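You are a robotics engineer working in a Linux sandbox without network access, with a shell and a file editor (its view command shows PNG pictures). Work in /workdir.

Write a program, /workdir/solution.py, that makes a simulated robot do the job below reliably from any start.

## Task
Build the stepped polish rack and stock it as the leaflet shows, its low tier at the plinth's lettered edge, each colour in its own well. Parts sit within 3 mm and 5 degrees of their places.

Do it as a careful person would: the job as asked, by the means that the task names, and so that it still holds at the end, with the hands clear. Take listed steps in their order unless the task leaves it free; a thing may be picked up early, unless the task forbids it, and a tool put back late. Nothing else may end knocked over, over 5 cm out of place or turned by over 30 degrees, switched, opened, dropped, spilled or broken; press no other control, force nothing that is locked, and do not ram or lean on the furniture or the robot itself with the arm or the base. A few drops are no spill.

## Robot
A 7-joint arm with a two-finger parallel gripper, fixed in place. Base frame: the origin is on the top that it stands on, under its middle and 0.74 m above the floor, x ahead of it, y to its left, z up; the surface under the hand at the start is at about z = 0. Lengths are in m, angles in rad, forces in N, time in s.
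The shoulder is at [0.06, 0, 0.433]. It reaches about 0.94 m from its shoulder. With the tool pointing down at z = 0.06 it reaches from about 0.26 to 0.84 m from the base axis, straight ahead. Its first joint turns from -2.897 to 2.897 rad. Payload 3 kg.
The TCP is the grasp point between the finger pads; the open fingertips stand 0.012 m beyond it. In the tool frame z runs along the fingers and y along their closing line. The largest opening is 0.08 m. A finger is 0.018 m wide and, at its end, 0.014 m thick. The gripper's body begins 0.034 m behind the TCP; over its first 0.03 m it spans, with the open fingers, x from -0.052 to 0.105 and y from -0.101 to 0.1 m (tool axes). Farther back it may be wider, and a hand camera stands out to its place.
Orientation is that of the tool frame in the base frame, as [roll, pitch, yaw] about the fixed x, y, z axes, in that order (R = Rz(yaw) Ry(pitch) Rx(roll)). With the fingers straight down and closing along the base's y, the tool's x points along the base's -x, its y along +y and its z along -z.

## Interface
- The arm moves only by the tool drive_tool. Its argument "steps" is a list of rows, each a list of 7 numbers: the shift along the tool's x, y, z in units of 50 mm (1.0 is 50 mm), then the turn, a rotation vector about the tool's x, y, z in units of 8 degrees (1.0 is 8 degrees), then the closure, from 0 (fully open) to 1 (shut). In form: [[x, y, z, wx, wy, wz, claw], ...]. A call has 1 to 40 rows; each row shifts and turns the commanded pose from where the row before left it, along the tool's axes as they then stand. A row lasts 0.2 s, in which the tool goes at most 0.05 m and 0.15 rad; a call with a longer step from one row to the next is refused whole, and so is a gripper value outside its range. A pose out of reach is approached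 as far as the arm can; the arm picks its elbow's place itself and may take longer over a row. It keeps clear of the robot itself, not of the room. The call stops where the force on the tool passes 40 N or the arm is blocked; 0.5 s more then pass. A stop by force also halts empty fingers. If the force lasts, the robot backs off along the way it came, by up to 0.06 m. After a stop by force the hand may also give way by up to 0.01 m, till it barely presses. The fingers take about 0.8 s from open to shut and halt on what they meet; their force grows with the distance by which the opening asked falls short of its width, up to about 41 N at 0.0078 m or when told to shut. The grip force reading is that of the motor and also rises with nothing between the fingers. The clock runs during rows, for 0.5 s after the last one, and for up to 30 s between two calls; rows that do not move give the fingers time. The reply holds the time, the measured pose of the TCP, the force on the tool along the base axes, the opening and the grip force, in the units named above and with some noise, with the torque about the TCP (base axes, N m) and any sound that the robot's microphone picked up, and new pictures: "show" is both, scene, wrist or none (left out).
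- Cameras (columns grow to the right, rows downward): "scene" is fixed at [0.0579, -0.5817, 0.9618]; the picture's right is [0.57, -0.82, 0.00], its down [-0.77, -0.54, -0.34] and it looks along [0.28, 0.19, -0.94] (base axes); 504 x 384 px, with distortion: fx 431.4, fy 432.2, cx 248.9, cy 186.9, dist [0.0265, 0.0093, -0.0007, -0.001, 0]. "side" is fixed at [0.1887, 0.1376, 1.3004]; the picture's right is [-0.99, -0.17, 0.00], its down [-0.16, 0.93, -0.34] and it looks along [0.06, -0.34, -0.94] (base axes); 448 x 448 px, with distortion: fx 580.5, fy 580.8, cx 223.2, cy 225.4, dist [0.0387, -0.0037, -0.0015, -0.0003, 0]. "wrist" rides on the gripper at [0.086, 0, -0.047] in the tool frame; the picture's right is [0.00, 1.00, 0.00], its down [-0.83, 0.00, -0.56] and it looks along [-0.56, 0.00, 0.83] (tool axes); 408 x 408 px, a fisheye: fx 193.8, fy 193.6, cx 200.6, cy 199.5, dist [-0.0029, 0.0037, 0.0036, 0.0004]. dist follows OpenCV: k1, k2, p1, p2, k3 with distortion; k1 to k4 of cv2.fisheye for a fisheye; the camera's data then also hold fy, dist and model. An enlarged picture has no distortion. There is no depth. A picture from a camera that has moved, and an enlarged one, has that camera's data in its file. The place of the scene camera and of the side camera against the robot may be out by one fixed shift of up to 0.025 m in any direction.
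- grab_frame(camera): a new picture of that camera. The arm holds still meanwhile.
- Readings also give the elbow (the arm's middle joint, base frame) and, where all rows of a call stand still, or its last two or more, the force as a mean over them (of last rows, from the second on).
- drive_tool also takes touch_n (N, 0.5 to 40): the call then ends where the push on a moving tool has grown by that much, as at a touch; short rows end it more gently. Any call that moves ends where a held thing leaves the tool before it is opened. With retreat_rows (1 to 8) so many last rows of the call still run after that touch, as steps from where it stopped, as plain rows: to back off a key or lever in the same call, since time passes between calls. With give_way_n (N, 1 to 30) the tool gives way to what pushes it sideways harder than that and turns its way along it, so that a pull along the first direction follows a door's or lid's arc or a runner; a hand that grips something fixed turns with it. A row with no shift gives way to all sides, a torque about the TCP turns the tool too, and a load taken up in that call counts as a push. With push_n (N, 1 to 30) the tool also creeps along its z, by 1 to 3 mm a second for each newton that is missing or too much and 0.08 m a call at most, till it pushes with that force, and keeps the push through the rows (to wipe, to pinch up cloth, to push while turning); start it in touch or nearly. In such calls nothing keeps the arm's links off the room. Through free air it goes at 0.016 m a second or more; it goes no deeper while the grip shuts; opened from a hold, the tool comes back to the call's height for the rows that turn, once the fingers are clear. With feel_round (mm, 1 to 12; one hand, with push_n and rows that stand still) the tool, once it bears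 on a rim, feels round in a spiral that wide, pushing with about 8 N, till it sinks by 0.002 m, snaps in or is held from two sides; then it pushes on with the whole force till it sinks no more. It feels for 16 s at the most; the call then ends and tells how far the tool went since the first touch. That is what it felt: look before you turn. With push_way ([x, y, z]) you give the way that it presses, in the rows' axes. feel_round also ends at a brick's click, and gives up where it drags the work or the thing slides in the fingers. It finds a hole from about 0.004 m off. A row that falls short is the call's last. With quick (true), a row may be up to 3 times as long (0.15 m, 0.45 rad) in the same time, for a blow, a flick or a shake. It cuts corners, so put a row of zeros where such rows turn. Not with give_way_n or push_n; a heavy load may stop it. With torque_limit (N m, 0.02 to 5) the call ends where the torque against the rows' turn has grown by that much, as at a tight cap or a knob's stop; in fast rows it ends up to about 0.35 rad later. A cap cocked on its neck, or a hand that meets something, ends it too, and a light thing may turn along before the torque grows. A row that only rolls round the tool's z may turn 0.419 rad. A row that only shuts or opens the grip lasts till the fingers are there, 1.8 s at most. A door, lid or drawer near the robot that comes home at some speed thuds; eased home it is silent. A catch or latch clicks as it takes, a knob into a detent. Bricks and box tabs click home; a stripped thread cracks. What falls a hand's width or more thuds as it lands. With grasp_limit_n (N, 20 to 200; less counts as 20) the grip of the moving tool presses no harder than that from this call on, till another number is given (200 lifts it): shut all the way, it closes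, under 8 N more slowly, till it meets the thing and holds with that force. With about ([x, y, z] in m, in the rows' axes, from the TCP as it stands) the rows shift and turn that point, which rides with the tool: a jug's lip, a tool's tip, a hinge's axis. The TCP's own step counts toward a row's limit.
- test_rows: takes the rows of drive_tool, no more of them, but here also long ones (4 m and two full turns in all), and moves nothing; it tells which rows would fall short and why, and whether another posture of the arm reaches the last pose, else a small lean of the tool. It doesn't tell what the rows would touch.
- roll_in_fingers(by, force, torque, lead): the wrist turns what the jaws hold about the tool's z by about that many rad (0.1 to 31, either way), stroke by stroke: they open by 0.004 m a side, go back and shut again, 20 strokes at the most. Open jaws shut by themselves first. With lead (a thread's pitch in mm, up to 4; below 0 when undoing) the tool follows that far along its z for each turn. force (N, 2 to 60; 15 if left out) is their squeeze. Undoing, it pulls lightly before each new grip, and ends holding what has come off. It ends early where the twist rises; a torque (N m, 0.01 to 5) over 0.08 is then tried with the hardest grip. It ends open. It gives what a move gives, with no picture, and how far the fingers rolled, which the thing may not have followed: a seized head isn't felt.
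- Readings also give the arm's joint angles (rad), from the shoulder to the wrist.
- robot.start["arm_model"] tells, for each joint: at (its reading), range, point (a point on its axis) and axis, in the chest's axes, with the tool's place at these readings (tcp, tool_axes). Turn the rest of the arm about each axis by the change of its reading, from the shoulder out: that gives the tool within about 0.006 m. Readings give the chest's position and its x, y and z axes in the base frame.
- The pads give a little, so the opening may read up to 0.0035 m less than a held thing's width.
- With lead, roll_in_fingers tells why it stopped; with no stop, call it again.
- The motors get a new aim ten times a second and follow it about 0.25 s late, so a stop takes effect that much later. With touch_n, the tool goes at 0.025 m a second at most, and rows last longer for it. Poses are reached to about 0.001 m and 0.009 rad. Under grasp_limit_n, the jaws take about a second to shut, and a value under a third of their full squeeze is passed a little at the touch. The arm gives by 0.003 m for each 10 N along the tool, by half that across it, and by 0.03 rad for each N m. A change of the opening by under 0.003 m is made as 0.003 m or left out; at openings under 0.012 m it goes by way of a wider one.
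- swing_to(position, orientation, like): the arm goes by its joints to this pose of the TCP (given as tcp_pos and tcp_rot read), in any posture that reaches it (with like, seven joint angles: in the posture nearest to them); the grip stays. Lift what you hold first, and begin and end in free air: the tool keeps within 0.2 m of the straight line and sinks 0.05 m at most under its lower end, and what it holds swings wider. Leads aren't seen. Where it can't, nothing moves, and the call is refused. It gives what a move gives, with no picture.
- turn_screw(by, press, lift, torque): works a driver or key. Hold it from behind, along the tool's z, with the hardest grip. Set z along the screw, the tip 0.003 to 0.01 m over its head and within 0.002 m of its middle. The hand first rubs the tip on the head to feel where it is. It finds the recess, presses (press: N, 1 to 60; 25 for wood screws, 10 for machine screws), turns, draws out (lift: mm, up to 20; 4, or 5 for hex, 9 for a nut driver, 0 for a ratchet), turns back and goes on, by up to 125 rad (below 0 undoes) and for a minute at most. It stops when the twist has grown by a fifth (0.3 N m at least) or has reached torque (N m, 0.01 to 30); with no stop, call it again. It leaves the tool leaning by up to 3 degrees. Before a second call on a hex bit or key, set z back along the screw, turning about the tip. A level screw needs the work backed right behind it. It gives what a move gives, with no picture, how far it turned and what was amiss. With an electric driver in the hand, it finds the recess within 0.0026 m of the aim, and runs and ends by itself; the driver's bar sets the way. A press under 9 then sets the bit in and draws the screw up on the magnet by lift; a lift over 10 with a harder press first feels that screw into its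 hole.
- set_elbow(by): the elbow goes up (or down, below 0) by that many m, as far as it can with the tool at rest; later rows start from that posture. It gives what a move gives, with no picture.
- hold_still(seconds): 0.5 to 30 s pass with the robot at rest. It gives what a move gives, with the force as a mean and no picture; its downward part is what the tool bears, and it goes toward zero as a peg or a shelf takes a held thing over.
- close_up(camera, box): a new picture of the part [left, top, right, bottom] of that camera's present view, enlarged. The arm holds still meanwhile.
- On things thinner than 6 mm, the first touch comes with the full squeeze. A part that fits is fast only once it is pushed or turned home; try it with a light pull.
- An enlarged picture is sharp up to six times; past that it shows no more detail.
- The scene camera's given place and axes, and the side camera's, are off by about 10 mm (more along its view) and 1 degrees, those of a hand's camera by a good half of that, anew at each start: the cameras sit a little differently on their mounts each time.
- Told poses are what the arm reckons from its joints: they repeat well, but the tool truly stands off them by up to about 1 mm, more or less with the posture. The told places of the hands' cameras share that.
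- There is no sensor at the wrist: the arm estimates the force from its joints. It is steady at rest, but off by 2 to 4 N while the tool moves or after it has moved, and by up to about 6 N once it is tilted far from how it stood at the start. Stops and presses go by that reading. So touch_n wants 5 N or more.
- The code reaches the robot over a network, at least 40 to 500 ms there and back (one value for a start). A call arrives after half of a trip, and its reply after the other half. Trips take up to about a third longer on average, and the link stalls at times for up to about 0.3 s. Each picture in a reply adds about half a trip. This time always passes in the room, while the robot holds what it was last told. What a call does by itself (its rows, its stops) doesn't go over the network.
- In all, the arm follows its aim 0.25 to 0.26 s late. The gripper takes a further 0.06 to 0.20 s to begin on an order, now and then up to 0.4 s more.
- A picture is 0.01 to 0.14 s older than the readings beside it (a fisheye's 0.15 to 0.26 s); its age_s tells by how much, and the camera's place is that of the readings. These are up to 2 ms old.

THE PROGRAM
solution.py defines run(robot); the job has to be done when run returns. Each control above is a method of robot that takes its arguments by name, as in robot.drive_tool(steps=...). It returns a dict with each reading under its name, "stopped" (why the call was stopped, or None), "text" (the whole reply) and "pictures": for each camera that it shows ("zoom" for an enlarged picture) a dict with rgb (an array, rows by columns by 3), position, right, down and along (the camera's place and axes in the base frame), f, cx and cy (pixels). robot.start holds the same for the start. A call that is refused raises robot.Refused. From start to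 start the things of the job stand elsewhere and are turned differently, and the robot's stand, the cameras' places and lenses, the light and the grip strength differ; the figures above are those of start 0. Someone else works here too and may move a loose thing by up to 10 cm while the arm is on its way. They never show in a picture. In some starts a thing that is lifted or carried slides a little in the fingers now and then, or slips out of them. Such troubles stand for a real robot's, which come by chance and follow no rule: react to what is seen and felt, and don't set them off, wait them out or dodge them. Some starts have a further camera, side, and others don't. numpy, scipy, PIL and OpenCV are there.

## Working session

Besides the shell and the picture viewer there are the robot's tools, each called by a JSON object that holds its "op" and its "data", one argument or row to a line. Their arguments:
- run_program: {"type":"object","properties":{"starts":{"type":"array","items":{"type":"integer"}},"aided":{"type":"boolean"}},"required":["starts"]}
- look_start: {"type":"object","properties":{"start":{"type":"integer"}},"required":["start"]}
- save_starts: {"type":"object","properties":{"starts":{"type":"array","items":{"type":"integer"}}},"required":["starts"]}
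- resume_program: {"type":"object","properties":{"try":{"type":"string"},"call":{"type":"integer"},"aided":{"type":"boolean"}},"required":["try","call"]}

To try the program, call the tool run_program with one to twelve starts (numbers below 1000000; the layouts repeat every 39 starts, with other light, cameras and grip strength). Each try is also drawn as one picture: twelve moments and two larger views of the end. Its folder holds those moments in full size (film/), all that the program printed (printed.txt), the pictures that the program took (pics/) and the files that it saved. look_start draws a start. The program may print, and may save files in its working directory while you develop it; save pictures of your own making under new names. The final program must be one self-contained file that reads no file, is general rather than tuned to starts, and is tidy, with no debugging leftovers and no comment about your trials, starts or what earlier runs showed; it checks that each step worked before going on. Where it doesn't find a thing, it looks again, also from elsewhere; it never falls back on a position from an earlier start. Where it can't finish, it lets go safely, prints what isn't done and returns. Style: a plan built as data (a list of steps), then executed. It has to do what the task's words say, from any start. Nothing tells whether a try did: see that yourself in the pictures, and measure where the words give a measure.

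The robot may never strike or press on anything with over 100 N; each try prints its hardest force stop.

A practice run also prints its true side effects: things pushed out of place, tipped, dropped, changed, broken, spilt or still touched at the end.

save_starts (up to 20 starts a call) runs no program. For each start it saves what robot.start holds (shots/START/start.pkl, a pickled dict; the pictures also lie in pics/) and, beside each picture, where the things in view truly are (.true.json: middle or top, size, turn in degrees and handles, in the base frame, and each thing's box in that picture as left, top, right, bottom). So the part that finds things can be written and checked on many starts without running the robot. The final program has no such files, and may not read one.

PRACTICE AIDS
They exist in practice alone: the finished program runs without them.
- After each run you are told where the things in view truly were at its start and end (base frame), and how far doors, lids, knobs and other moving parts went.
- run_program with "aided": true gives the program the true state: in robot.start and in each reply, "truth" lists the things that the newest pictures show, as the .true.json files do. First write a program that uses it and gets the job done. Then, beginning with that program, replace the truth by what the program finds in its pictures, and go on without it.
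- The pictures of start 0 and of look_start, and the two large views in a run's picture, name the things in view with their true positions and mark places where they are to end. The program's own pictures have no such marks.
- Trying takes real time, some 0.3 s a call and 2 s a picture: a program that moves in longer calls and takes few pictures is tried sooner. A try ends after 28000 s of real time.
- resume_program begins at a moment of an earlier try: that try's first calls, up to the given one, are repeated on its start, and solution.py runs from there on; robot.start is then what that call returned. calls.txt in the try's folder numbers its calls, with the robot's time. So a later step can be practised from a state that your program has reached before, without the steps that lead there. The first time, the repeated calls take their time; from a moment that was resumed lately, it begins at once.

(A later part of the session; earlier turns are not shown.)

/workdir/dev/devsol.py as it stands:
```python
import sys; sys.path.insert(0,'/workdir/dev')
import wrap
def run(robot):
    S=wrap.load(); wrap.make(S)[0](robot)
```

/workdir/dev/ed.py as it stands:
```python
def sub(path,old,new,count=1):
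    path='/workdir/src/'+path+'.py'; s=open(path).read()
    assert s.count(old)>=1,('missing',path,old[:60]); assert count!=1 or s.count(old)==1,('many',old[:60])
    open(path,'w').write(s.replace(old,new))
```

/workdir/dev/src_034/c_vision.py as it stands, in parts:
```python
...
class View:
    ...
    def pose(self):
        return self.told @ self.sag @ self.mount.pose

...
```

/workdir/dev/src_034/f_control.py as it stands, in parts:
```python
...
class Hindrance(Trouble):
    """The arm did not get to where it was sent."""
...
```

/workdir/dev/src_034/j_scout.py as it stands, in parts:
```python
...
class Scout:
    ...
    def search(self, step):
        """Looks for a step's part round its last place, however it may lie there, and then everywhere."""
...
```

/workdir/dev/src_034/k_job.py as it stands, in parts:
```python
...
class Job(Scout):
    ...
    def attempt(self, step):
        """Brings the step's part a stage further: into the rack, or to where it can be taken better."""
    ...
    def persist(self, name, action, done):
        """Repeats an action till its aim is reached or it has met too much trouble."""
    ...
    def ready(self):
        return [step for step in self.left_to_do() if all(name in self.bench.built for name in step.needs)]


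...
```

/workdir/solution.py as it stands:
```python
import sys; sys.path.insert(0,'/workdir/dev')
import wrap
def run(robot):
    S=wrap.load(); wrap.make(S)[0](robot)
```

```bash
cd /workdir/dev; rm -f ../view/a.png; OMP_NUM_THREADS=1 python3 show.py 035_start149 2 p120 p133; grep -v "fit fitted" ../runs/035_start149/log.txt | sed -n 96,118p | cut -c1-200;  grep -v "fit fitted" ../runs/035_start149/log.txt | grep -A32 "take #229" | cut -c1-200
```

```text
   rack share 0.69 of 665
   fit measure_rack #160: side [ 0.3 -0.   0.  -0.  -0.   0. ] 0.75 | side [-0.1  0.  -0.   0.  -0.  -0.1] 0.73 
   #162 drive_tool t=425 F=[-0.4, -0.4, 0.7] w=0.0638 stopped in row 8: the force on the tool changed by as much as was asked; the com at [0.3449, -0.2918, 0.0956] []
   lowered: short 0.5 [-0.4, -0.4, 0.7]
   #163 off goal by 1.0 mm 0.002 rad [-0.58 -0.8  -0.18] [-0.69  0.45 -0.1   2.56 -0.23  0.23 -0.56]
   fit fit_rack #168: plinth [-0.1 -0.4  0.3  0.   0.1 -0.8] 0.68 0.65 0.40 0.95 
   rack share 0.84 of 517
   fit measure_rack #168: side [ 0.2 -0.2 -0.   0.2  0.1 -0.5] 0.64 | side [-0.1 -0.  -0.  -0.1  0.1 -0.8] 0.38 
   fit seated #168: tier [-0.3 -0.7  0.2 -2.5  2.7 -0.2] 0.79 
   seated? middle tier [-0.29 -0.69  0.2  -2.46  2.71 -0.17] 0.79 373
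STEP top tier #168 t=430
  take #168 t=430 tier  [197.42 -28.94  16.57] w 67 tool z [ 0.   -0.5  -0.87] at [-0.   10.   20.64] cost 2.9 0.2 [-0.22  0.33 -0.01  3.03 -0.27  0.31 -3.04]
   fit refitted #175: tier [ 0.  -0.  -0.3  1.2  2.   0.5] 0.97 
   confirm [ 0.   -0.   -0.35] 0.97 
   took w 63.8 F 26.9
   grip slid [ 0.29 -0.   -1.06  0.94  6.53 -4.04] w 63.8 sup 0.70
   #189 drive_tool t=464 F=[0.2, 0.6, 1.3] w=0.0638 stopped in row 8: the force on the tool changed by as much as was asked; the com at [0.2594, -0.0315, 0.0298] []
   lowered: short -0.5 [0.2, 0.6, 1.3]
STEP top tier #191 t=467
  take #191 t=467 tier  [248.39 -32.19  16.35] w 67 tool z [ 0.   -0.14 -0.99] at [-0.    5.67 19.38] cost 1.1 1.4 [-0.44  0.42 -0.06  2.85 -1.87  0.05 -1.86]
   fit refitted #197: tier [ 0.7 -0.2 -0.4  1.1  2.9 -0.3] 0.98 
   confirm [ 0.74 -0.21 -0.41] 0.98 
   took w 63.8 F 26.7
  take #229 t=516 rail  [ 450.15 -579.15   26.04] w 5 tool z [ 0.    0.09 -1.  ] at [15.   -0.65 41.97] cost 0.2 1.4 [-1.02  0.94  0.03  1.51  0.08  0.65 -2.64]
   fit refitted #235: rail [-0.4 -0.8 -0.1 -0.   0.   2.6] 0.70 
   fit refitted #235: rail [-0.4 -6.6 -0.2 -0.1  0.   2.7] 0.71 
   fit refitted #235: rail [-0.4  4.9  0.1  0.1  0.   2.4] 0.70 
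   fit refitted #235: rail [-0.1  1.   0.  -0.  -0.1 12.3] 0.45 
   fit refitted #235: rail [-0.3  9.3  0.2  0.1 -0.  -1.5] 0.62 
   confirm [-0.36 -0.63 -0.2 ] 0.71 
   fit refitted #233: rail [  0.8  -2.3  -0.1   0.    0.  -28.1] 0.64 
   review rail  [ 0.84 -2.31 -0.08] 0.64 157
   fit refitted #233: rail [-1.9  5.3  0.  -0.  -0.   3.6] 0.43 
   review rail  [-1.92  5.27  0.04] 0.43 113
   fit refitted #233: bottle [-0.3  0.2 -0.   0.   0.   0.8] 0.33 
   fit refitted #233: bottle [-0.2  1.7 -0.  -0.  -0.1 -6.3] 0.61 
   review bottle orange [-0.21  1.72 -0.03] 0.61 136
   fit refitted #233: bottle [-0.6  2.   0.  -0.  -0.1 -2.6] 0.40 
   fit refitted #233: bottle [-0.2  1.5  0.1 -0.  -0.1 -2.2] 0.63 
   review bottle blue [-0.18  1.53  0.11] 0.63 136
   #241 off goal by 1.0 mm 0.003 rad [-0.08  0.91 -0.51] [-1.05  0.94  0.06  1.51  0.04  0.65 -2.62]
   took w 3.8 F 27.3
   grip slid [  0.31  -0.5   -0.57 -71.26   0.57  -3.22] w 3.8 sup 0.80
   fit fit_rack #249: plinth [-0.1  0.   0.1  0.2  0.6 -1.3] 0.72 0.74 0.75 0.98 0.58 0.90 
   rack share 0.80 of 1217
   fit measure_rack #249: tier [-0.  -0.1  0.3  0.  -0.1  0.7] 0.98 
   lowered: short 1.8 [1.0, -0.7, 0.0]
   grip slid [  0.69  -0.53  -0.86 -76.44   1.48  -3.66] w 3.8 sup 0.87
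   is_in False 1.8 [0.04 0.46 1.71] [0.14 0.47 1.  ]
   #257 TILT of rail at 63: 0
   fit fit_rack #264: plinth [ 0.2 -0.   0.3  0.   0.4 -0.9] 0.50 0.68 0.81 0.77 0.77 0.95 
   rack share 0.76 of 1370
   fit measure_rack #264: tier [-0.1 -0.1  0.2  1.  -0.4  0.7] 0.78 
   fit seated #264: rail [ 0.1  0.3 -0.1 -3.   7.5  1.6] 0.74 
   fit seated #264: rail [ 0.4 -0.2 -0.3 64.1  4.2  0.1] 0.75 
   fit seated #264: rail [ 1.2  0.1 -0.1 73.2 21.9  5.5] 0.30 
```

View /workdir/view/a.png

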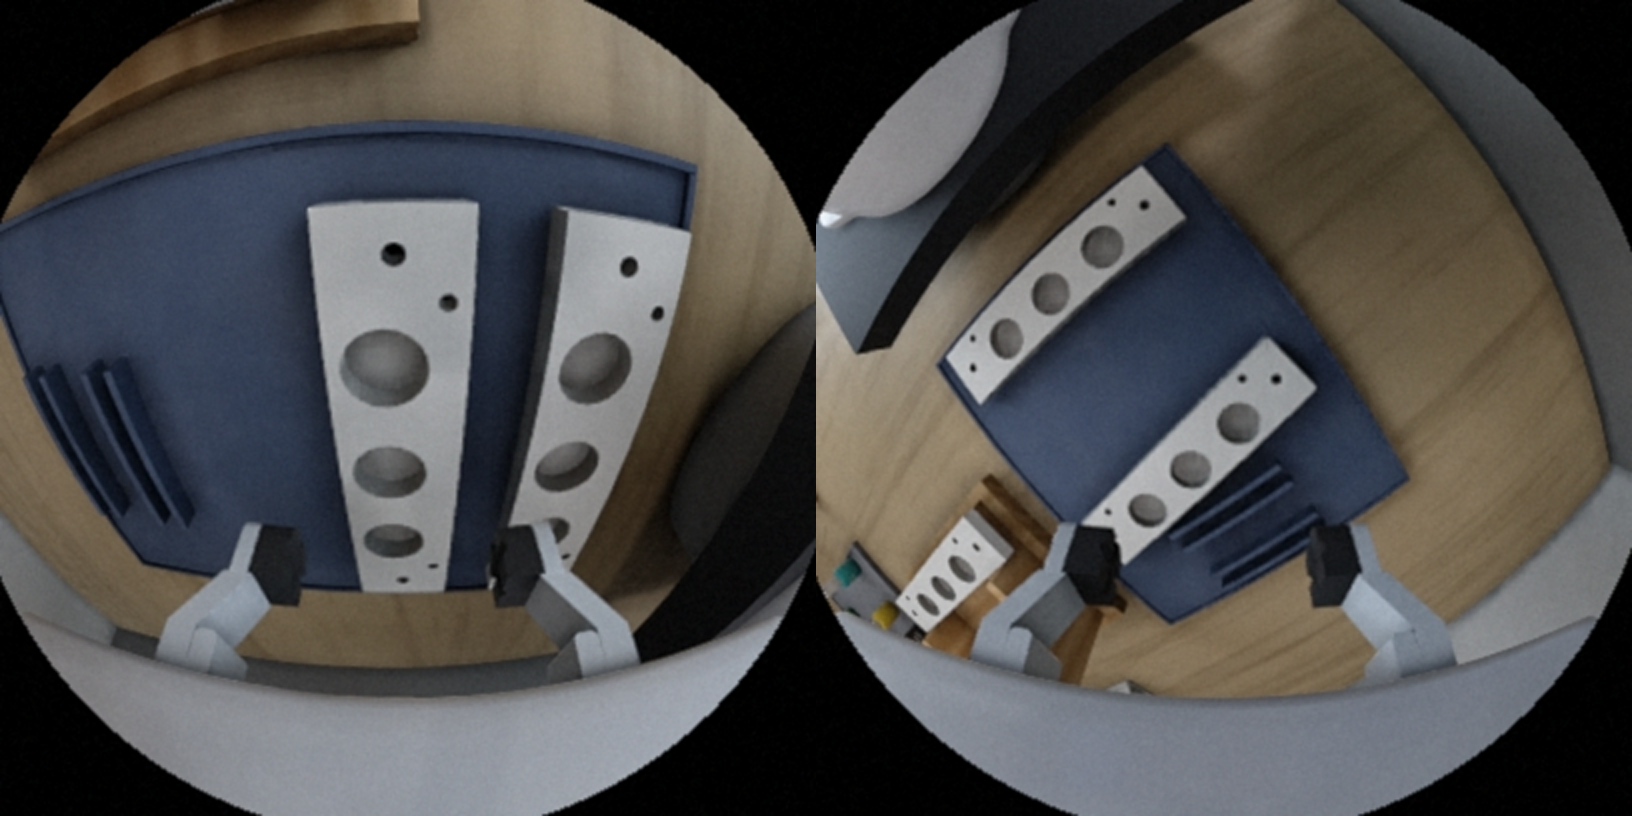

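```bash
cd /workdir; grep -v -E "fit fitted|review|refitted" runs/035_start115/log.txt | grep -A30 "STEP middle tier" | cut -c1-200 | head -44; echo; grep -v -E "fit fitted|review|refitted" runs/035_start112/log.txt | grep -A22 "STEP rail of the low" | cut -c1-200 | head -44
```

```text
STEP middle tier #102 t=240
  take #102 t=240 tier  [260.67  62.2   16.2 ] w 47 tool z [ 0.  0. -1.] at [-20.   0.  13.] cost 2.7 0.4 [ 0.91  0.48 -0.19  2.76  2.35  0.12 -0.01]
   confirm [-0.31 -0.42 -0.05] 0.98 
   took w 46.9 F 25.0
   grip slid [-0.4   0.   -0.01 -5.33 -1.79 -1.77] w 46.9 sup 0.98
   fit fit_rack #124: plinth [ 0.2  0.5 -0.2 -0.  -0.1  1.5] 0.89 0.81 0.00 0.09 
   rack share 0.66 of 164
   fit measure_rack #124: side [ 0.   0.  -0.  -0.5  0.2 -0.7] 0.81 | side [0. 0. 0. 0. 0. 0.] 0.00 
   #125 off goal by 1.1 mm 0.003 rad [-0.1   0.86 -0.6 ] [-0.61  0.36  0.06  2.82  0.45 -0.04  0.47]
   #126 drive_tool t=275 F=[-0.4, -0.1, -1.8] w=0.0469 stopped in row 4: the force on the tool changed by as much as was asked; the com at [0.3274, -0.205, 0.1] []
   lowered: short 11.2 [-0.4, -0.1, -1.8]
   grip slid [-0.4   0.    0.   -5.22 -2.62 -1.66] w 46.9 sup 0.98
   fit fit_rack #133: plinth [ 0.   0.4 -0.1 -0.  -0.1 -0.2] 0.88 0.81 0.00 0.08 
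   rack share 0.66 of 162
   fit measure_rack #133: side [ 0.   0.1 -0.  -0.5  0.1 -1.5] 0.81 | side [0. 0. 0. 0. 0. 0.] 0.00 
   #135 drive_tool t=283 F=[-0.7, -0.1, -0.9] w=0.0469 stopped in row 4: the force on the tool changed by as much as was asked; the com at [0.328, -0.2061, 0.0998] []
   lowered: short 10.9 [-0.7, -0.1, -0.9]
   grip slid [-0.39  0.    0.01 -5.07 -3.39 -1.58] w 46.9 sup 0.98
   fit fit_rack #142: plinth [-0.1 -0.1 -0.1 -0.  -0.1 -0.9] 0.88 0.81 0.00 0.17 
   rack share 0.67 of 161
   fit measure_rack #142: side [ 0.   0.  -0.  -0.4  0.1 -1. ] 0.82 | side [0. 0. 0. 0. 0. 0.] 0.00 
   #144 drive_tool t=292 F=[2.0, -0.5, 3.4] w=0.0469 stopped in row 8: the force on the tool changed by as much as was asked; the com at [0.3279, -0.2059, 0.0897] []
   lowered: short 0.8 [2.0, -0.5, 3.4]
   fit fit_rack #150: plinth [-0.4 -1.1 -0.1 -0.   0.1 -0.3] 0.78 0.77 0.60 0.93 
   rack share 0.83 of 433
   fit measure_rack #150: side [ 0.1 -0.   0.  -0.5  0.  -1.9] 0.82 | side [ 0.2  0.   0.   0.1 -0.1  0.2] 0.64 
   fit seated #150: tier [ 0.6  0.6  0.6 -2.2  0.8  0.6] 0.92 
   seated? middle tier [ 0.61  0.61  0.64 -2.21  0.78  0.62] 0.92 362
STEP top tier #150 t=297
  take #150 t=297 tier  [187.04  64.32  16.25] w 67 tool z [ 0.   -0.34 -0.94] at [-0.    8.1  20.28] cost 2.9 0.6 [ 0.41  0.61 -0.36  2.74 -2.21 -0.3  -0.85]
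   confirm [-0.72  0.07  0.09] 0.95 

STEP rail of the low tier #191 t=400
  take #191 t=400 rail  [ 384.66 -545.89   26.37] w 5 tool z [ 0. -0. -1.] at [15.  0. 42.] cost 0.5 2.9 [-1.07  0.79  0.03  1.78 -0.03  0.57 -2.57]
   confirm [-0.53 -1.57 -0.24] 0.85 
   took w 4.1 F 39.5
   #206 TILT of rail at 98: 1
   grip slid [ 1.13  0.   -0.1  13.21 -7.33 -0.83] w 4.1 sup 0.91
   fit fit_rack #211: plinth [ 0.5  0.5  0.5  0.6  0.4 -1.9] 0.72 0.80 0.79 0.99 0.73 0.89 
   rack share 0.85 of 1193
   fit measure_rack #211: tier [-0.  -0.  -0.  -0.6 -0.   0.3] 0.99 
   lowered: short 3.0 [0.0, -0.9, 2.2]
   grip slid [ 1.38 -0.01  0.37 15.57 -8.59 -0.15] w 4.1 sup 0.86
   is_in False 3.0 [0.64 0.39 4.13] [0.2  0.4  3.97]
   #219 TILT of rail at 63: 0
   fit fit_rack #226: plinth [ 0.   0.3  0.7  0.4  0.6 -1.6] 0.46 0.71 0.78 0.77 0.97 0.84 
   rack share 0.79 of 1381
   fit measure_rack #226: tier [ 0.  -0.1  0.1 -0.3 -0.4 -0.3] 0.77 
   fit seated #226: rail [-0.1  0.3 -0.2  3.   6.8 -0.4] 0.80 
   fit seated #226: rail [ 0.3 -0.2 -0.3 70.1  4.7 -2.2] 0.77 
   fit seated #226: rail [ 0.6  0.4 -0.1 -2.3 23.5  2.5] 0.31 
   seated? rail of the low tier [-0.08  0.28 -0.25  3.02  6.82 -0.4 ] 0.80 161
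STEP rail of the middle tier #226 t=446
  take #226 t=446 rail  [ 420.15 -547.95   26.33] w 5 tool z [ 0.   -0.09 -1.  ] at [15.   -0.26 31.51] cost 1.2 0.3 [-0.99  0.88 -0.01  1.63 -0.1   0.69 -2.45]
   confirm [-1.33 -0.66 -0.2 ] 0.77 
```

```bash
cd /workdir; cat src/e_arm.py src/i_routes.py
```

```text
# ---------------------------------------------------------------- the arm's geometry

SHOULDER = np.array([0.06, 0.0, 0.433])
UPPER_ARM = np.array([0.0825, 0.0, 0.316])
FOREARM = np.array([-0.0825, 0.0, 0.384])
WRIST_TO_TCP = np.array([-0.088, 0.0, 0.207])
JOINT_RANGE = np.array([[-2.862, 2.862], [-1.728, 1.728], [-2.862, 2.862], [0.105, 3.037],
                        [-2.862, 2.862], [-0.576, 3.124], [-3.648, 2.077]])
HEADROOM, HEADROOM_FROM = 0.68, 0.34

# Balls that cover the links: the joint they follow, their place from the shoulder, elbow or wrist, their radius.
LINK_BALLS = [(1, 0, 0.055, 0, 0.07), (1, 0, -0.055, 0, 0.07), (1, 0, 0, 0.1, 0.07), (2, 0, 0, 0.19, 0.065),
              (2, 0.04, 0.02, 0.26, 0.07), (3, 0, 0.05, 0, 0.065), (3, 0, -0.05, 0, 0.065), (3, -0.06, 0, 0.07, 0.07),
              (3, -0.0825, 0, 0.14, 0.06), (4, 0, 0.05, -0.17, 0.055), (4, 0, 0.08, -0.09, 0.045), (4, 0, 0.065, 0, 0.06),
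              (5, 0, -0.01, 0, 0.056), (5, -0.088, 0, -0.03, 0.055), (5, -0.088, 0, 0.03, 0.052), (5, -0.088, 0, 0.075, 0.047),
              (6, -0.045, -0.045, 0.082, 0.034)]

# The robot keeps the balls of its wrist and of its hand out of those round its base and round its turning trunk.
WRIST_BALLS = slice(9, 16)
HAND_BALLS = np.array([[-0.029, 0, -0.065, 0.027], [0, -0.069, -0.063, 0.035], [0, 0.085, -0.055, 0.021], [0.092, 0, -0.072, 0.02]])
BASE_BALLS = np.array([[0.045, 0.004, 0.13, 0.115], [0.067, 0.005, 0.172, 0.099], [-0.02, 0, 0.14, 0.1]])
TRUNK_BALLS = np.array([[-0.003, -0.009, -0.151, 0.075], [-0.01, -0.092, -0.096, 0.047], [0.002, 0.083, 0.002, 0.063], [0, -0.075, -0.008, 0.072]])


def spin(axis, angles):
    """Rotation matrices about y (1) or z (2) for an array of angles."""
    a, b = (2, 0) if axis == 1 else (0, 1)
    out = np.zeros(np.shape(angles) + (3, 3))
    out[..., axis, axis] = 1
    out[..., a, a] = out[..., b, b] = np.cos(angles)
    out[..., b, a] = np.sin(angles)
    out[..., a, b] = -out[..., b, a]
    return out


def forward(joints):
    """For rows of joint angles: the tool's poses and the link balls (x, y, z, radius)."""
    joints = np.atleast_2d(joints)
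    axes = list(itertools.accumulate((spin(2 - k % 2, joints[:, k]) for k in range(7)), np.matmul))
    elbow = SHOULDER + axes[2] @ UPPER_ARM
    wrist = elbow + axes[3] @ FOREARM
    origins = [SHOULDER] * 3 + [elbow, wrist, wrist, wrist + axes[5] @ (WRIST_TO_TCP * EX)]
    balls = np.zeros((len(joints), len(LINK_BALLS), 4))
    for k, (joint, *place, radius) in enumerate(LINK_BALLS):
        balls[:, k, :3], balls[:, k, 3] = origins[joint] + axes[joint] @ place, radius
    poses = np.tile(np.eye(4), (len(joints), 1, 1))
    poses[:, :3, :3], poses[:, :3, 3] = axes[6], wrist + axes[5] @ WRIST_TO_TCP
    return poses, balls


def placed(balls, axes, origins):
    """The balls as carried by each of some frames."""
    return np.dstack([balls[:, :3] @ axes.transpose(0, 2, 1) + origins, np.tile(balls[:, 3], (len(axes), 1))])


def postures(pose):
    """All the joint angles, finely sampled, that put the tool at the pose."""
    q7 = np.arange(*JOINT_RANGE[6], 0.008)
    hand = pose[:3, :3] @ spin(2, -q7)
    span = pose[:3, 3] - hand @ WRIST_TO_TCP - SHOULDER
    upper, lower = np.linalg.norm(UPPER_ARM), np.linalg.norm(FOREARM)
    crook = math.atan2(UPPER_ARM[0], UPPER_ARM[2]) - math.atan2(FOREARM[0], FOREARM[2])
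    found = []
    with np.errstate(invalid="ignore"):
        q4 = crook + np.arccos((dot(span, span) - upper ** 2 - lower ** 2) / (2 * upper * lower))
        in_forearm = spin(1, -q4) @ UPPER_ARM + FOREARM
        in_hand = np.einsum("nij,ni->nj", hand, span)
        opening = np.arccos(in_forearm[:, 2] / np.hypot(in_hand[:, 0], in_hand[:, 2]))
        for sign in (1, -1):
            q6 = wrap(sign * opening - np.arctan2(in_hand[:, 0], in_hand[:, 2]))
            rolled = np.einsum("nij,nj->ni", spin(1, q6), in_hand) * np.sign(in_forearm[:, :1])
            q5 = np.arctan2(-rolled[:, 1], rolled[:, 0])
            arm = hand @ spin(1, -q6) @ spin(2, -q5) @ spin(1, -q4)
            for flip in (1, -1):
                found.append(np.c_[np.arctan2(flip * arm[:, 1, 2], flip * arm[:, 0, 2]), flip * np.arccos(arm[:, 2, 2]),
                                   np.arctan2(flip * arm[:, 2, 1], -flip * arm[:, 2, 0]), q4, q5, q6, q7])
    found = np.vstack(found)
    return found[((found > JOINT_RANGE[:, 0] + 0.02) & (found < JOINT_RANGE[:, 1] - 0.02)).all(1)]


def strain(joints):
    """How awkward postures are: twisted upper arm or forearm, joints near their stops."""
    room = np.minimum(joints - JOINT_RANGE[:, 0], JOINT_RANGE[:, 1] - joints)
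    near_stops = np.maximum(0, 1 - room / np.array([0.4, 0.4, 0.4, 0.12, 0.4, 0.4, 0.3])) ** 2
    swivel = np.sin(joints[..., 1]) * np.sin(joints[..., 2])
    return 3 * near_stops.sum(-1) + 0.5 * joints[..., 2] ** 2 + 4 * swivel ** 2 + 0.15 * joints[..., 4] ** 2


def follow(joints, poses):
    """The postures that the arm passes through, from joints on, as its tool follows the poses; or None
    if it cannot, or only by whirling a joint."""
    passed = [joints]
    for pose in poses:
        length, angle = gap(forward(joints)[0][0], pose)
        for _ in range(10):
            tools = forward(joints + 1e-5 * np.eye(8, 7, -1))[0]
            miss = offset(tools[0], pose)
            if np.abs(miss).max() < 0.001:
                break
            steps = inverse(tools[0]) @ tools[1:] * 1e5
            rates = np.c_[steps[:, :3, 3], steps[:, 2, 1], steps[:, 0, 2], steps[:, 1, 0]]
            for _ in range(2):
                wanted = joints + rates @ np.linalg.solve(rates.T @ rates + 1e-5 * np.eye(6), miss)
                rates[(wanted < JOINT_RANGE[:, 0]) | (wanted > JOINT_RANGE[:, 1])] = 0
            joints = np.clip(wanted, *JOINT_RANGE.T)
        else:
            return None
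        if np.abs(joints - passed[-1]).max() > 0.02 + 11 * length + 3 * angle:
            return None
        passed.append(joints)
    return np.array(passed)


def between(start, end, length=0.03, angle=0.15):
    """Poses at even steps along the straight way from start (left out) to end."""
    six = offset(start, end)
    count = max(1, math.ceil(np.linalg.norm(six[:3]) / length), math.ceil(np.linalg.norm(six[3:]) / angle))
    return [start @ nudge(six * (k + 1) / count) for k in range(count)]


def aim(place, azimuth, pitch=0.0, roll=0.0):
    """The tool pointing down with its camera towards azimuth; pitch above zero lifts the camera's side."""
    return level(*place, azimuth) @ turn(EX * math.pi) @ turn(EY * pitch) @ turn(EX * roll)


# ---------------------------------------------------------------- clearance

PALM = [box((-0.022, 0.022), (-0.088, 0.088), (-0.064, -0.034)), box((-0.024, 0.024), (-0.096, 0.096), (-0.064, -0.0365)),
        box((-0.026, 0.026), (-0.102, 0.102), (-0.064, -0.041)), box((-0.033, 0.033), (-0.104, 0.104), (-0.1, -0.058)), box((-0.053, 0), (-0.02, 0.02), (-0.1, -0.043)),
        box((0.072, 0.096), (-0.014, 0.014), (-0.06, -0.04)), box((0.08, 0.106), (-0.014, 0.014), (-0.075, -0.054)),
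        box((0.02, 0.09), (-0.009, 0.009), (-0.11, -0.06))]
STAND = [box((-0.2, 0.148), (-0.132, 0.217), (0.068, 0.101)), box((-0.13, 0.1), (-0.11, 0.15), (0, 0.07)),
         box((-0.195, -0.105), (0.115, 0.205), (0.1, 1.5))]
BALK_SIZE = np.array([0.012, 0.012, 0.02, 0.12, 0.12, 0.4])
COMPASS = circle(1, 0, 24)[:, :2]


def fingers(opening):
    return [box((-half, half), (sign * opening / 2, sign * (opening / 2 + thick)), along) for sign in (1, -1)
            for half, thick, along in ((0.008, 0.0142, (-0.006, 0.011)), (0.01, 0.02, (-0.018, -0.006)), (0.011, 0.027, (-0.034, -0.018)))]


def hand(opening, *loads):
    """The hand's solids in the tool's axes, with those of loads: pairs of a pose in these axes and boxes."""
    return Solids([(np.eye(4), PALM + fingers(opening)), *loads])


def fingertips(opening):
    return np.array(list(itertools.product((-0.009, 0.009), (-opening / 2 - 0.014, opening / 2 + 0.014), [0.012])))


PALM_CORNERS = Shape("palm", PALM).corners


class Room:
    """What the arm must keep clear of: things, its stand, the top, all that lies far from the known ground,
    and whatever hangs overhead along the wall behind the leaflet. Balks are tool poses that did not work out."""

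    def __init__(self, bodies, ground, balks):
        self.balks = balks
        self.things = Solids([(np.eye(4), STAND)] + [(b.pose, b.shape.solids) for b in bodies])
        self.bounds = np.maximum((np.array(ground)[:, :2] @ COMPASS.T).max(0) + 0.21, COMPASS @ SHOULDER[:2] + 0.25)
        self.eaves = COMPASS, COMPASS @ SHOULDER[:2] + HEADROOM_FROM
        for leaflet in (b for b in bodies if b.shape is LEAFLET):
            back = unit(leaflet.pose[:2, 1])[None]
            self.eaves = back, back @ leaflet.pose[:2, 3] - 0.1

    def hand_gap(self, solids, pose):
        corners = carry(pose, PALM_CORNERS)
        return min(self.things.gap_to(solids, pose), corners[:, 2].min() - TRAY_FLOOR,
                   (self.bounds - corners[:, :2] @ COMPASS.T).min())

    def arm_gaps(self, joints):
        """For rows of joint angles, the least gap of the links to anything."""
        poses, balls = forward(joints)
        centres, radii = balls[..., :3], balls[..., 3]
        overhead = np.maximum(HEADROOM - centres[..., 2], (self.eaves[1] - centres[..., :2] @ self.eaves[0].T).min(2)) - radii
        around = (self.bounds - centres[..., :2] @ COMPASS.T).min(2) - radii
        outer = np.hstack([balls[:, WRIST_BALLS], placed(HAND_BALLS, poses[:, :3, :3], poses[:, None, :3, 3])])
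        inner = np.hstack([np.tile(BASE_BALLS, (len(poses), 1, 1)), placed(TRUNK_BALLS, spin(2, np.atleast_2d(joints)[:, 0]), SHOULDER)])
        to_self = np.linalg.norm(outer[:, :, None, :3] - inner[:, None, :, :3], axis=3) - outer[..., 3:] - inner[:, None, :, 3]
        return np.minimum.reduce([self.things.gap_to_balls(balls), to_self.min((1, 2)),
                                  np.minimum.reduce([overhead, around, centres[..., 2] - radii - TRAY_FLOOR]).min(1)])

    def gap_along(self, joints, solids):
        return min(self.arm_gaps(joints).min(), *(self.hand_gap(solids, pose) for pose in forward(joints)[0]))

    def balked(self, route):
        """How many of the balks lie on a route."""
        return sum(any(np.abs(offset(pose, balk) / BALK_SIZE).max() < 1 for pose in route) for balk in self.balks)

    def posture(self, route, near=None):
        """The cost of the best posture from which the tool can follow a route, and the joints at the route's end."""
        def effort(joints):
            return strain(joints) + (0 if near is None else 0.08 * np.abs(joints - near).sum(-1))

        options = postures(route[0])
        options = options[np.argsort(effort(options))][:360:6]
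        best = math.inf, None
        if len(options):
            costs = effort(options) + crowding(self.arm_gaps(options))
            poses = [pose for start, end in zip(route, route[1:]) for pose in between(start, end)]
            for index in np.argsort(costs)[:3]:
                passed = follow(options[index], poses) if costs[index] < best[0] - 0.5 else None
                cost = math.inf if passed is None else effort(passed).max() + crowding(self.arm_gaps(passed).min())
                if cost < best[0]:
                    best = float(cost), passed[-1]
        return best[0] + 4 * self.balked(route), best[1]


def crowding(gap, ample=0.02):
    """The cost of passing something with this gap."""
    return np.where(gap < MM, math.inf, 4 * np.maximum(0, 1 - gap / ample) ** 3)


# ---------------------------------------------------------------- choosing grasps, routes and viewpoints

SLACK = 4.5 * MM
FOLDED = 2.96
PACE = 5 * MM
EXTREMES = np.array([[0, 0, 0.07, 1], [0, 0.1, -0.04, 1], [0, -0.1, -0.04, 1], [0.1, 0, 0.02, 1], [-0.1, 0, 0.02, 1]])


@dataclass(eq=False)
class Stage:
    """Poses that a part may be brought to, the tool's ways there with their costs, and how high the hand may stay."""
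    poses: list
    ways: list
    slack: float


@dataclass(eq=False)
class Leg:
    """One end of a transfer: the part's pose there, the tool's way out as shifts, and the joints at its end."""
    pose: np.ndarray
    way: list
    cost: float
    joints: np.ndarray = None


@dataclass(eq=False)
class Transfer:
    part: Body
    grasp: Grasp
    take: Leg
    put: Leg

    @property
    def cost(self):
        return self.grasp.cost + self.take.cost + self.put.cost


def along(way, pose):
    return [shift(*step) @ pose for step in way]


def alike(kind, poses):
    return [pose @ twin for pose in poses for twin in kind.twins]


def at_rest(kind, pose):
    """How a part comes to rest that is set down at a pose: a rail swings round its bar till it hangs."""
    return level(*carry(pose, BAR_HEIGHT * EZ) - BAR_HEIGHT * EZ, yaw_of(pose)) if kind is RAILS else pose


def legs(kind, grasp, poses, ways, room, slack=0.0, touch=0.0):
    """The legs that the hand has room for if it may stay high by slack, and the part seem to graze things by touch;
    the cheapest first."""
    bare, laden = hand(grasp.opening), hand(grasp.width, (inverse(grasp.pose), kind.shape.solids))
    found = []
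    for pose in poses:
        tool = pose @ grasp.pose
        if tool[2, 2] > -0.45 or carry(tool, fingertips(grasp.opening))[:, 2].min() < kind.shape.underside(pose) - 0.5 * MM:
            continue
        at_part = crowding(min(room.hand_gap(bare, shift(z=slack) @ tool), room.hand_gap(bare, backed_off(tool))), 0.012)
        for extra, way in ways if at_part < math.inf else []:
            route = along(way, tool)
            passed = between(route[1], route[-1], 0.02)
            cost = extra + max(at_part, crowding(min(room.hand_gap(laden, p) for p in passed) + MM + touch, 0.008))
            found.append(Leg(pose, way, float(cost)))
            if cost <= extra + at_part:
                break
    return sorted((leg for leg in found if leg.cost < math.inf), key=lambda leg: leg.cost)


def best_leg(options, grasp, room, near, limit=math.inf):
    """The leg that is cheapest, and under a limit, once the arm's posture counts too; or None."""
    best = None
    for leg in options:
        if leg.cost >= limit:
            break
        cost, joints = room.posture(along(leg.way, leg.pose @ grasp.pose), near)
        if leg.cost + cost < limit:
            best, limit = Leg(leg.pose, leg.way, leg.cost + cost, joints), leg.cost + cost - 0.1
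    return best


def ways_out(kind, place):
    """Straight up, up a little and then away from the robot or towards it, or aslant; each with its cost."""
    up, outward = (kind.depth + 0.008) * EZ, unit((place - SHOULDER) * (1, 1, 0))
    return ([(cost, [0 * up, up, up + rise * EZ + out * outward]) for cost, rise, out in
             ((0, 0.04, 0), (0.5, 0.04, 0.04), (1, 0.03, 0.08), (1, 0.04, -0.05))]
            + [(12, [0 * up, aside, 2 * aside + 0.04 * EZ]) for aside in circle(0.02, 0.008, 8)])


def ways_in(step, seat):
    """From the seat up to where the part waits: inward of its mates, so that the camera sees them."""
    kind = step.kind
    inward = -np.sign(np.mean([point[0] for _, point, _ in step.mates]))
    hover = seat[:3, :3] @ (np.array(kind.hover) * (inward, 1, 1)) + kind.depth * EZ
    return [(0, [0 * EZ, hover[2] * EZ, hover]), (1, [0 * EZ, hover[2] * EZ]), (2, [0 * EZ, (kind.depth + 0.012) * EZ])]


def best_transfer(kind, rooms, stage, joints, rough):
    """The cheapest way to bring one of the parts, each given with the room round it, to a stage; or None."""
    targets = alike(kind, stage.poses)
    choices = [(grasp, part, kind.twins) for grasp in kind.grasps for part in rooms]
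    choices += [(grasp, part, spins(1)) for part in rooms if part.astray or part.lean > 0.1 for grasp in improvised(kind, part.pose)]
    best, limit = None, math.inf
    for grasp, part, twins in sorted(choices, key=lambda choice: choice[0].cost):
        if grasp.cost < limit and (rough or not grasp.rough):
            room = rooms[part]
            takes = legs(kind, grasp, [part.pose @ twin for twin in twins], ways_out(kind, part.place), room, touch=3 * MM * part.astray)
            puts = legs(kind, grasp.settled, targets, stage.ways, room, stage.slack) if takes else []
            take = best_leg(takes, grasp, room, joints, limit - grasp.cost - puts[0].cost) if puts else None
            put = best_leg(puts, grasp.settled, room, take.joints, limit - grasp.cost - take.cost) if take else None
            if put:
                best = Transfer(part, grasp, take, put)
                limit = best.cost - 0.1
    return best


def next_transfer(kind, rooms, stages, joints):
    """The transfer that brings a part to the earliest of the stages from which it can be brought on to the first; or None."""
    for k, stage in enumerate(stages):
        while transfer := best_transfer(kind, rooms, stage, joints, rough=k > 0):
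            moved = Body(kind.shape, at_rest(kind, transfer.put.pose), astray=True)
            if k == 0 or next_transfer(kind, {moved: rooms[transfer.part]}, stages[:k], transfer.put.joints):
                return transfer
            stage = replace(stage, poses=[p for p in stage.poses if not np.allclose(at_rest(kind, p)[:3, 2:], moved.pose[:3, 2:])])
    return None


def rises(room, solids, pose, joints):
    """Ever longer routes that lead up from a pose, each with the joints at its end. Where the arm would fold too
    tightly, the hand also moves away from the robot, or leans that way."""
    near, outward = min(room.gap_along(joints[None], solids), 0.01), unit((pose[:3, 3] - SHOULDER) * (1, 1, 0))
    found = [([pose], joints)]
    for rise in (0.01, 0.015, 0.025, 0.03, 0.04, 0.05, 0.06):
        route, last = found[-1]
        plumb = shift(z=rise) @ route[-1]
        pivot = shift(*plumb[:3, 3] - 0.04 * EZ)
        lean = pivot @ turn(np.cross(EZ, outward) * min(6 * rise, 0.12)) @ inverse(pivot)
        for higher in (plumb, shift(*2 * rise * outward) @ plumb, lean @ plumb):
            passed = follow(last, between(route[-1], higher, 0.0125))
            if (passed is not None and passed[-1, 3] <= max(FOLDED, joints[3]) and room.gap_along(passed, solids) > near - MM
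                    and room.balked([higher]) <= room.balked([pose])):
                found.append((route + [higher], passed[-1]))
                break
        else:
            break
    return found


def swept(first, last):
    """Postures on the straight way between two, so dense that no part of the hand goes over a PACE from one to the next."""
    count = 1 + int(np.abs(last - first).max() / 0.1)
    points = forward(np.linspace(first, last, count + 1))[0] @ EXTREMES.T
    longest = np.linalg.norm(np.diff(points, axis=0), axis=1).max()
    return np.linspace(first, last, 1 + count * (1 + int(longest / PACE)))


def roominess(room, solids, pose):
    return min(room.hand_gap(solids, pose), solids.underside(pose) - 2 * TRAY_FLOOR)


def passable(room, solids, passed, margins):
    """Whether the hand keeps these margins in the postures passed, and the arm half as much."""
    poses, k = forward(passed)[0], 0
    while k < len(poses):
        spare = roominess(room, solids, poses[k]) - margins[k]
        if spare < 0:
            return False
        k += 1 + int(spare / PACE)
    return (room.arm_gaps(passed[::4]) > margins[::4] / 2).all()


def detour(room, solids, first, last, ample):
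    """Postures that lead from first to last round all obstacles, found by growing a random tree from each; or None."""
    ends = np.array([first, last])
    spare = np.array([min(roominess(room, solids, forward(end)[0][0]), 2 * room.arm_gaps(end)[0]) - MM for end in ends])

    def free(one, other):
        passed = swept(one, other)
        margins = (spare + 0.02 * np.abs(passed[:, None] - ends).max(2)).min(1)
        return passable(room, solids, passed, np.minimum(margins, ample))

    def nearest(tree, joints):
        return min(tree, key=lambda path: np.abs(path[-1] - joints) @ (2, 2, 1, 2, 1, 1, 0.5))

    random, trees = np.random.default_rng(0), [[[first]], [[last]]]
    for count in range(600):
        wish = first + (last - first) * random.uniform(0, 1, 7) + random.normal(0, 0.3, 7) - (0, 0.3, 0, 0.15, 0, 0, 0)
        path = nearest(trees[count % 2], wish)
        step = path[-1] + (wish - path[-1]) * min(1, random.uniform(0.1, 0.7) / np.abs(wish - path[-1]).max())
        step = np.clip(step, JOINT_RANGE[:, 0] + 0.05, JOINT_RANGE[:, 1] - 0.05)
        if free(path[-1], step):
            trees[count % 2].append(path + [step])
            other = nearest(trees[1 - count % 2], step)
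            if free(step, other[-1]):
                stops = (path + [step] + other[::-1])[::-1 if count % 2 else 1]
                kept = [0]
                while kept[-1] < len(stops) - 1:
                    kept.append(next(k for k in range(len(stops) - 1, kept[-1], -1) if k == kept[-1] + 1 or free(stops[kept[-1]], stops[k])))
                return [stops[k] for k in kept[1:]]
    return None


def passage(room, solids, start, start_joints, end, end_joints):
    """The lowest roomy passage between two poses: the route to climb, the postures to swing to, and the route
    down from the last of these."""
    climbs, descents = rises(room, solids, start, start_joints), rises(room, solids, end, end_joints)
    pairs = sorted(itertools.product(range(len(climbs)), range(len(descents))), key=lambda pair: pair[0] ** 2 + pair[1] ** 2)
    for ample in (0.026, 0.014, 0.005):
        for (up, first), (down, last) in ((climbs[i], descents[j]) for i, j in pairs):
            passed = swept(first, last)
            if passable(room, solids, passed, np.full(len(passed), ample)):
                return up, [last], down[::-1]
        (up, first), (down, last) = climbs[:4][-1], descents[:4][-1]
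        stops = detour(room, solids, first, last, ample)
        if stops:
            return up, stops, down[::-1]
    raise Hindrance("there is no clear way for the arm")


def viewpoints(target, eyes, screens):
    """The tool's poses, each after its cost, in which the camera sees a target from one of the eyes (cost, place)."""
    poses = []
    for (extra, eye), azimuth, pitch in itertools.product(eyes, range(0, 360, 20), (0, 20, -20)):
        tool = leaning((0, 0, 0), azimuth, pitch)
        tool[:3, 3] = eye - carry(tool, MOUNT[:3, 3])
        sight = unit(carry(inverse(tool @ MOUNT), target))
        if sight[2] > 0.75 and sight[1] < 0.2 and all(
                clear_share(carry(inverse(b.pose), [target]), carry(inverse(b.pose), eye), b.shape.screens, MM) == 1 for b in screens):
            poses.append((extra + 4 * (1 - sight[2]) + (pitch / 40) ** 2, tool))
    return poses


def easiest(room, solids, poses, near):
    """The best of the tool's poses (cost, pose), once its room and the arm's posture count too, with the joints; or None."""
    options = [(cost + crowding(room.hand_gap(solids, tool) - 0.01), tool) for cost, tool in poses]
    best, least = None, math.inf
    for cost, tool in sorted(options, key=lambda option: option[0]):
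        if cost >= least:
            break
        strained, joints = room.posture([tool], near)
        if cost + strained < least:
            best, least = (tool, joints), cost + strained
    return best
```

```bash
cd /workdir; for r in runs/03[0-5]_*; do printf "%s " $(basename $r); for h in 63 98 133; do grep "TILT of rail at $h" $r/log.txt 2>/dev/null| tail -1 | awk '{printf "%s ", $NF}'; done; grep -c STRAIGHTEN $r/log.txt 2>/dev/null; done; cat dev/build.py
```

```text
030_start119 0 0 0 0
030_start50 0 0 0 1
030_start52 0 0 0 0
030_start59 4 0 0 0
030_start65 0 0 0 0
030_start85 0 0 0 0
031_start100 0 0 0 0
031_start101 9 0 0 0
031_start103 0 0 0 0
031_start106 0
031_start93 0 0 0 0
031_start96 0 4 0 1
031_start97 0 0 0 0
032_start101 6 0 0 0
033_start101 0 0 0 0
033_start106 0 0 0 0
033_start109 0 0 0 0
033_start110 0 0 0 0
033_start111 0 0 0 0
034_start109 0
035_start112 0 0 0 0
035_start114 0 0 0 0
035_start115 0 0 0 1
035_start116 0 0 0 0
035_start149 0 0 0 2
import glob,sys,types
def source(upto='z'):
    return ''.join(open(f).read() for f in sorted(glob.glob('/workdir/src/*.py')) if f.split('/')[-1][0]<=upto)
def load(upto='z'):
    import os,linecache
    src=source(upto); name='/tmp/_sol_%d.py'%os.getpid(); open(name,'w').write(src)
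    S=types.ModuleType('_sol'); sys.modules['_sol']=S; exec(compile(src,name,'exec'),S.__dict__); return S
if __name__=='__main__':
    import re
    open('/workdir/solution.py','w').write(''.join(l for l in source().splitlines(True) if not re.match(r'\s*say\(',l) and '# DEV' not in l))
```

```bash
cd /workdir; for r in 030_start59 031_start96; do echo $r; grep -E "TILT|STRAIGHTEN|^STEP|seated\? rail" runs/$r/log.txt | grep -B3 -A3 -E "TILT.*: [2-9]" | cut -c1-160; done; echo; grep -h "TILT" runs/02[4-9]*/log.txt runs/03*/log.txt | awk '{print $NF}' | sort | uniq -c; for r in runs/02[4-9]_*; do printf "%s " $(basename $r); for h in 63 98 133; do grep "TILT of rail at $h" $r/log.txt 2>/dev/null| tail -1 | awk '{printf "%s ", $NF}'; done; echo; done | grep -v "0 0 0"
```

```text
030_start59
STEP top tier #171 t=402
STEP rail of the low tier #201 t=446
   #223 TILT of rail at 63: 0
   #229 TILT of rail at 63: 4
   seated? rail of the low tier [ -0.45   0.44   0.04 -49.32  13.07   5.61] 0.93 148
STEP rail of the middle tier #236 t=494
   #250 TILT of rail at 133: 2
   #253 TILT of rail at 133: 1
   #257 TILT of rail at 98: 1
   #259 TILT of rail at 98: 0
031_start96
STEP top tier #142 t=320
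STEP rail of the low tier #177 t=367
   #199 TILT of rail at 63: 1
   #205 TILT of rail at 63: 6
   seated? rail of the low tier [  0.25   1.2   -0.21 115.34  -4.18  -2.01] 0.97 162
   STRAIGHTEN
   #215 TILT of rail at 63: 1
--
   seated? rail of the low tier [ -0.28  -0.37  -0.46 -27.28  -1.59  -1.95] 0.95 165
STEP rail of the middle tier #223 t=419
   #243 TILT of rail at 98: 0
   #245 TILT of rail at 98: 4
   seated? rail of the middle tier [  0.45   0.45  -0.1  -47.15 -11.81  -4.8 ] 0.97 141
STEP rail of the top tier #252 t=454
   #272 TILT of rail at 133: 0

    108 0
     51 1
     19 2
      4 3
      2 4
      1 5
      6 6
      1 7
      1 9
024_start123 
024_start141 
024_start41 
024_start43 
024_start44 
024_start90 
025_start44 
026_start43 
027_start69 
027_start80 
027_start83 
028_start85 
029_start123 
029_start45 
029_start6 
029_start84 
```

```bash
cd /workdir; python3 - <<'EOF'
import re,glob,numpy as np
R=[]
for f in sorted(glob.glob('runs/03*/log.txt')):
    T={}; step=None
    for l in open(f):
        m=re.search(r'TILT of rail at (\d+): (\d+)',l)
        if m: T[int(m.group(1))]=int(m.group(2))
        if l.startswith('STEP'): step=l[5:l.index('#')].strip()
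        m=re.match(r'   seated\? (rail of the (\w+) tier) \[(.*)\] (\S+) (\S+)',l)
        if m and T:
            v=np.array(m.group(3).split(),float); h={'low':63,'middle':98,'top':133}[m.group(2)]
            R.append((step==m.group(1),T.get(h,-1),round(v[3]/17.45,1),round(v[4]/17.45,1),m.group(4),f.split('/')[1],m.group(2)))
for own in (True,False):
  print('own' if own else 'inspect')
  for t in sorted({r[1] for r in R}): print(t,sorted((r[2]) for r in R if r[0]==own and r[1]==t))
print(sorted(r[3] for r in R if r[0]))
EOF
```

```text
own
0 [np.float64(-1.6), np.float64(-1.3), np.float64(-1.3), np.float64(-1.2), np.float64(-1.0), np.float64(-0.9), np.float64(-0.7), np.float64(-0.5), np.float64(-0.3), np.float64(-0.2), np.float64(-0.2), np.float64(-0.1), np.float64(-0.1), np.float64(0.0), np.float64(0.0), np.float64(-0.0), np.float64(0.1), np.float64(0.1), np.float64(0.1), np.float64(0.2), np.float64(0.2), np.float64(0.2), np.float64(0.2), np.float64(0.2), np.float64(0.3), np.float64(0.3), np.float64(0.3), np.float64(0.4), np.float64(0.4), np.float64(0.4), np.float64(0.5), np.float64(0.5), np.float64(0.5), np.float64(0.5), np.float64(0.6), np.float64(0.6), np.float64(0.7), np.float64(0.7), np.float64(0.8), np.float64(0.8), np.float64(0.8), np.float64(0.9), np.float64(0.9), np.float64(0.9), np.float64(0.9), np.float64(0.9), np.float64(1.0), np.float64(1.0), np.float64(1.0), np.float64(1.1), np.float64(1.2), np.float64(1.2), np.float64(1.3), np.float64(1.3), np.float64(1.4), np.float64(1.4), np.float64(1.4), np.float64(1.4), np.float64(1.5), np.float64(1.5), np.float64(1.5), np.float64(1.7), np.float64(1.8), np.float64(1.9)]
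4 [np.float64(-2.8), np.float64(-2.7)]
5 [np.float64(-4.4)]
6 [np.float64(-5.4), np.float64(-5.0), np.float64(5.6), np.float64(6.6)]
9 [np.float64(3.9), np.float64(7.8)]
inspect
0 [np.float64(-4.9), np.float64(-4.2), np.float64(-4.2), np.float64(-4.1), np.float64(-3.9), np.float64(-3.9), np.float64(-3.8), np.float64(-3.8), np.float64(-3.8), np.float64(-3.7), np.float64(-3.6), np.float64(-3.6), np.float64(-3.5), np.float64(-3.5), np.float64(-3.4), np.float64(-3.4), np.float64(-3.4), np.float64(-3.3), np.float64(-3.3), np.float64(-3.2), np.float64(-3.1), np.float64(-3.1), np.float64(-3.1), np.float64(-3.0), np.float64(-2.9), np.float64(-2.9), np.float64(-2.8), np.float64(-2.8), np.float64(-2.8), np.float64(-2.7), np.float64(-2.7), np.float64(-2.7), np.float64(-2.7), np.float64(-2.7), np.float64(-2.7), np.float64(-2.6), np.float64(-2.6), np.float64(-2.6), np.float64(-2.5), np.float64(-2.5), np.float64(-2.4), np.float64(-2.4), np.float64(-2.4), np.float64(-2.3), np.float64(-2.3), np.float64(-2.3), np.float64(-2.3), np.float64(-2.2), np.float64(-2.2), np.float64(-2.0), np.float64(-1.8), np.float64(-1.8), np.float64(-1.8), np.float64(-1.8), np.float64(-1.6), np.float64(-1.5), np.float64(-1.4), np.float64(-1.4), np.float64(-1.4), np.float64(-1.3), np.float64(-1.0), np.float64(-1.0), np.float64(-0.9), np.float64(-0.9), np.float64(-0.9), np.float64(-0.8), np.float64(-0.8), np.float64(-0.7), np.float64(-0.5), np.float64(-0.4), np.float64(-0.2), np.float64(-0.2), np.float64(-0.1), np.float64(0.2), np.float64(0.2), np.float64(0.2), np.float64(0.3), np.float64(0.4), np.float64(0.7), np.float64(1.1), np.float64(1.2), np.float64(1.4), np.float64(2.3)]
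4 [np.float64(-5.8), np.float64(-5.8)]
5 []
6 []
9 [np.float64(-6.1), np.float64(6.6)]
[np.float64(-0.8), np.float64(-0.8), np.float64(-0.8), np.float64(-0.8), np.float64(-0.7), np.float64(-0.7), np.float64(-0.7), np.float64(-0.7), np.float64(-0.7), np.float64(-0.7), np.float64(-0.7), np.float64(-0.7), np.float64(-0.7), np.float64(-0.6), np.float64(-0.6), np.float64(-0.6), np.float64(-0.6), np.float64(-0.6), np.float64(-0.6), np.float64(-0.5), np.float64(-0.5), np.float64(-0.5), np.float64(-0.5), np.float64(-0.4), np.float64(-0.4), np.float64(-0.4), np.float64(-0.3), np.float64(-0.3), np.float64(-0.2), np.float64(-0.2), np.float64(-0.2), np.float64(-0.1), np.float64(0.0), np.float64(0.2), np.float64(0.2), np.float64(0.2), np.float64(0.3), np.float64(0.3), np.float64(0.3), np.float64(0.3), np.float64(0.3), np.float64(0.3), np.float64(0.3), np.float64(0.4), np.float64(0.4), np.float64(0.4), np.float64(0.4), np.float64(0.5), np.float64(0.5), np.float64(0.5), np.float64(0.5), np.float64(0.5), np.float64(0.5), np.float64(0.5), np.float64(0.5), np.float64(0.5), np.float64(0.6), np.float64(0.6), np.float64(0.6), np.float64(0.6), np.float64(0.6), np.float64(0.7), np.float64(0.7), np.float64(0.7), np.float64(0.7), np.float64(0.7), np.float64(0.7), np.float64(0.7), np.float64(0.7), np.float64(0.8), np.float64(0.9), np.float64(0.9), np.float64(1.0)]
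```

```bash
cd /workdir/dev && python3 - <<'EOF'
from ed import sub
sub('k_job','lean < 3.5 * DEG or kind is not RAILS','lean < 2.2 * DEG or kind is not RAILS')
sub('k_job','''        self.step = step
        self.persist(step.name, lambda: self.attempt(step), lambda: step not in self.ready())
        self.persist(step.name, self.empty_hand, lambda: not self.bench.held)
''','''        if not self.bench.held:
            self.step = step
            self.persist(step.name, lambda: self.attempt(step), lambda: step not in self.ready())
        self.persist(self.step.name, self.empty_hand, lambda: not self.bench.held)
''')
sub('f_control','''    def _note(self, reply, goal):''','''    def _call(self, control, **arguments):
        try:
            return getattr(self.robot, control)(**arguments)
        except self.robot.Refused as refusal:
            raise Hindrance(f"the robot refuses: {refusal}") from refusal

    def _note(self, reply, goal):''')
sub('f_control','''            reply = self.robot.swing_to(position=pose[:3, 3].tolist(), orientation=angles.tolist(), like=joints.tolist())
        except self.robot.Refused:''','''            reply = self._call("swing_to", position=pose[:3, 3].tolist(), orientation=angles.tolist(), like=joints.tolist())
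        except Hindrance:''')
sub('f_control','self.robot.drive_tool(steps=steps, **options)','self._call("drive_tool", steps=steps, **options)')
sub('f_control','self.robot.drive_tool(steps=[[0.0] * 6 + [claw]])','self._call("drive_tool", steps=[[0.0] * 6 + [claw]])')
sub('f_control','self.robot.hold_still(seconds=0.5)','self._call("hold_still", seconds=0.5)')
sub('f_control','self.robot.grab_frame(camera="wrist")','self._call("grab_frame", camera="wrist")')
sub('f_control','self.robot.close_up(camera="wrist", box','self._call("close_up", camera="wrist", box')
EOF
cd .. && python3 dev/build.py && python3 -c "import solution" && cp dev/devsol.py solution.py
```

```text
(no output)
```

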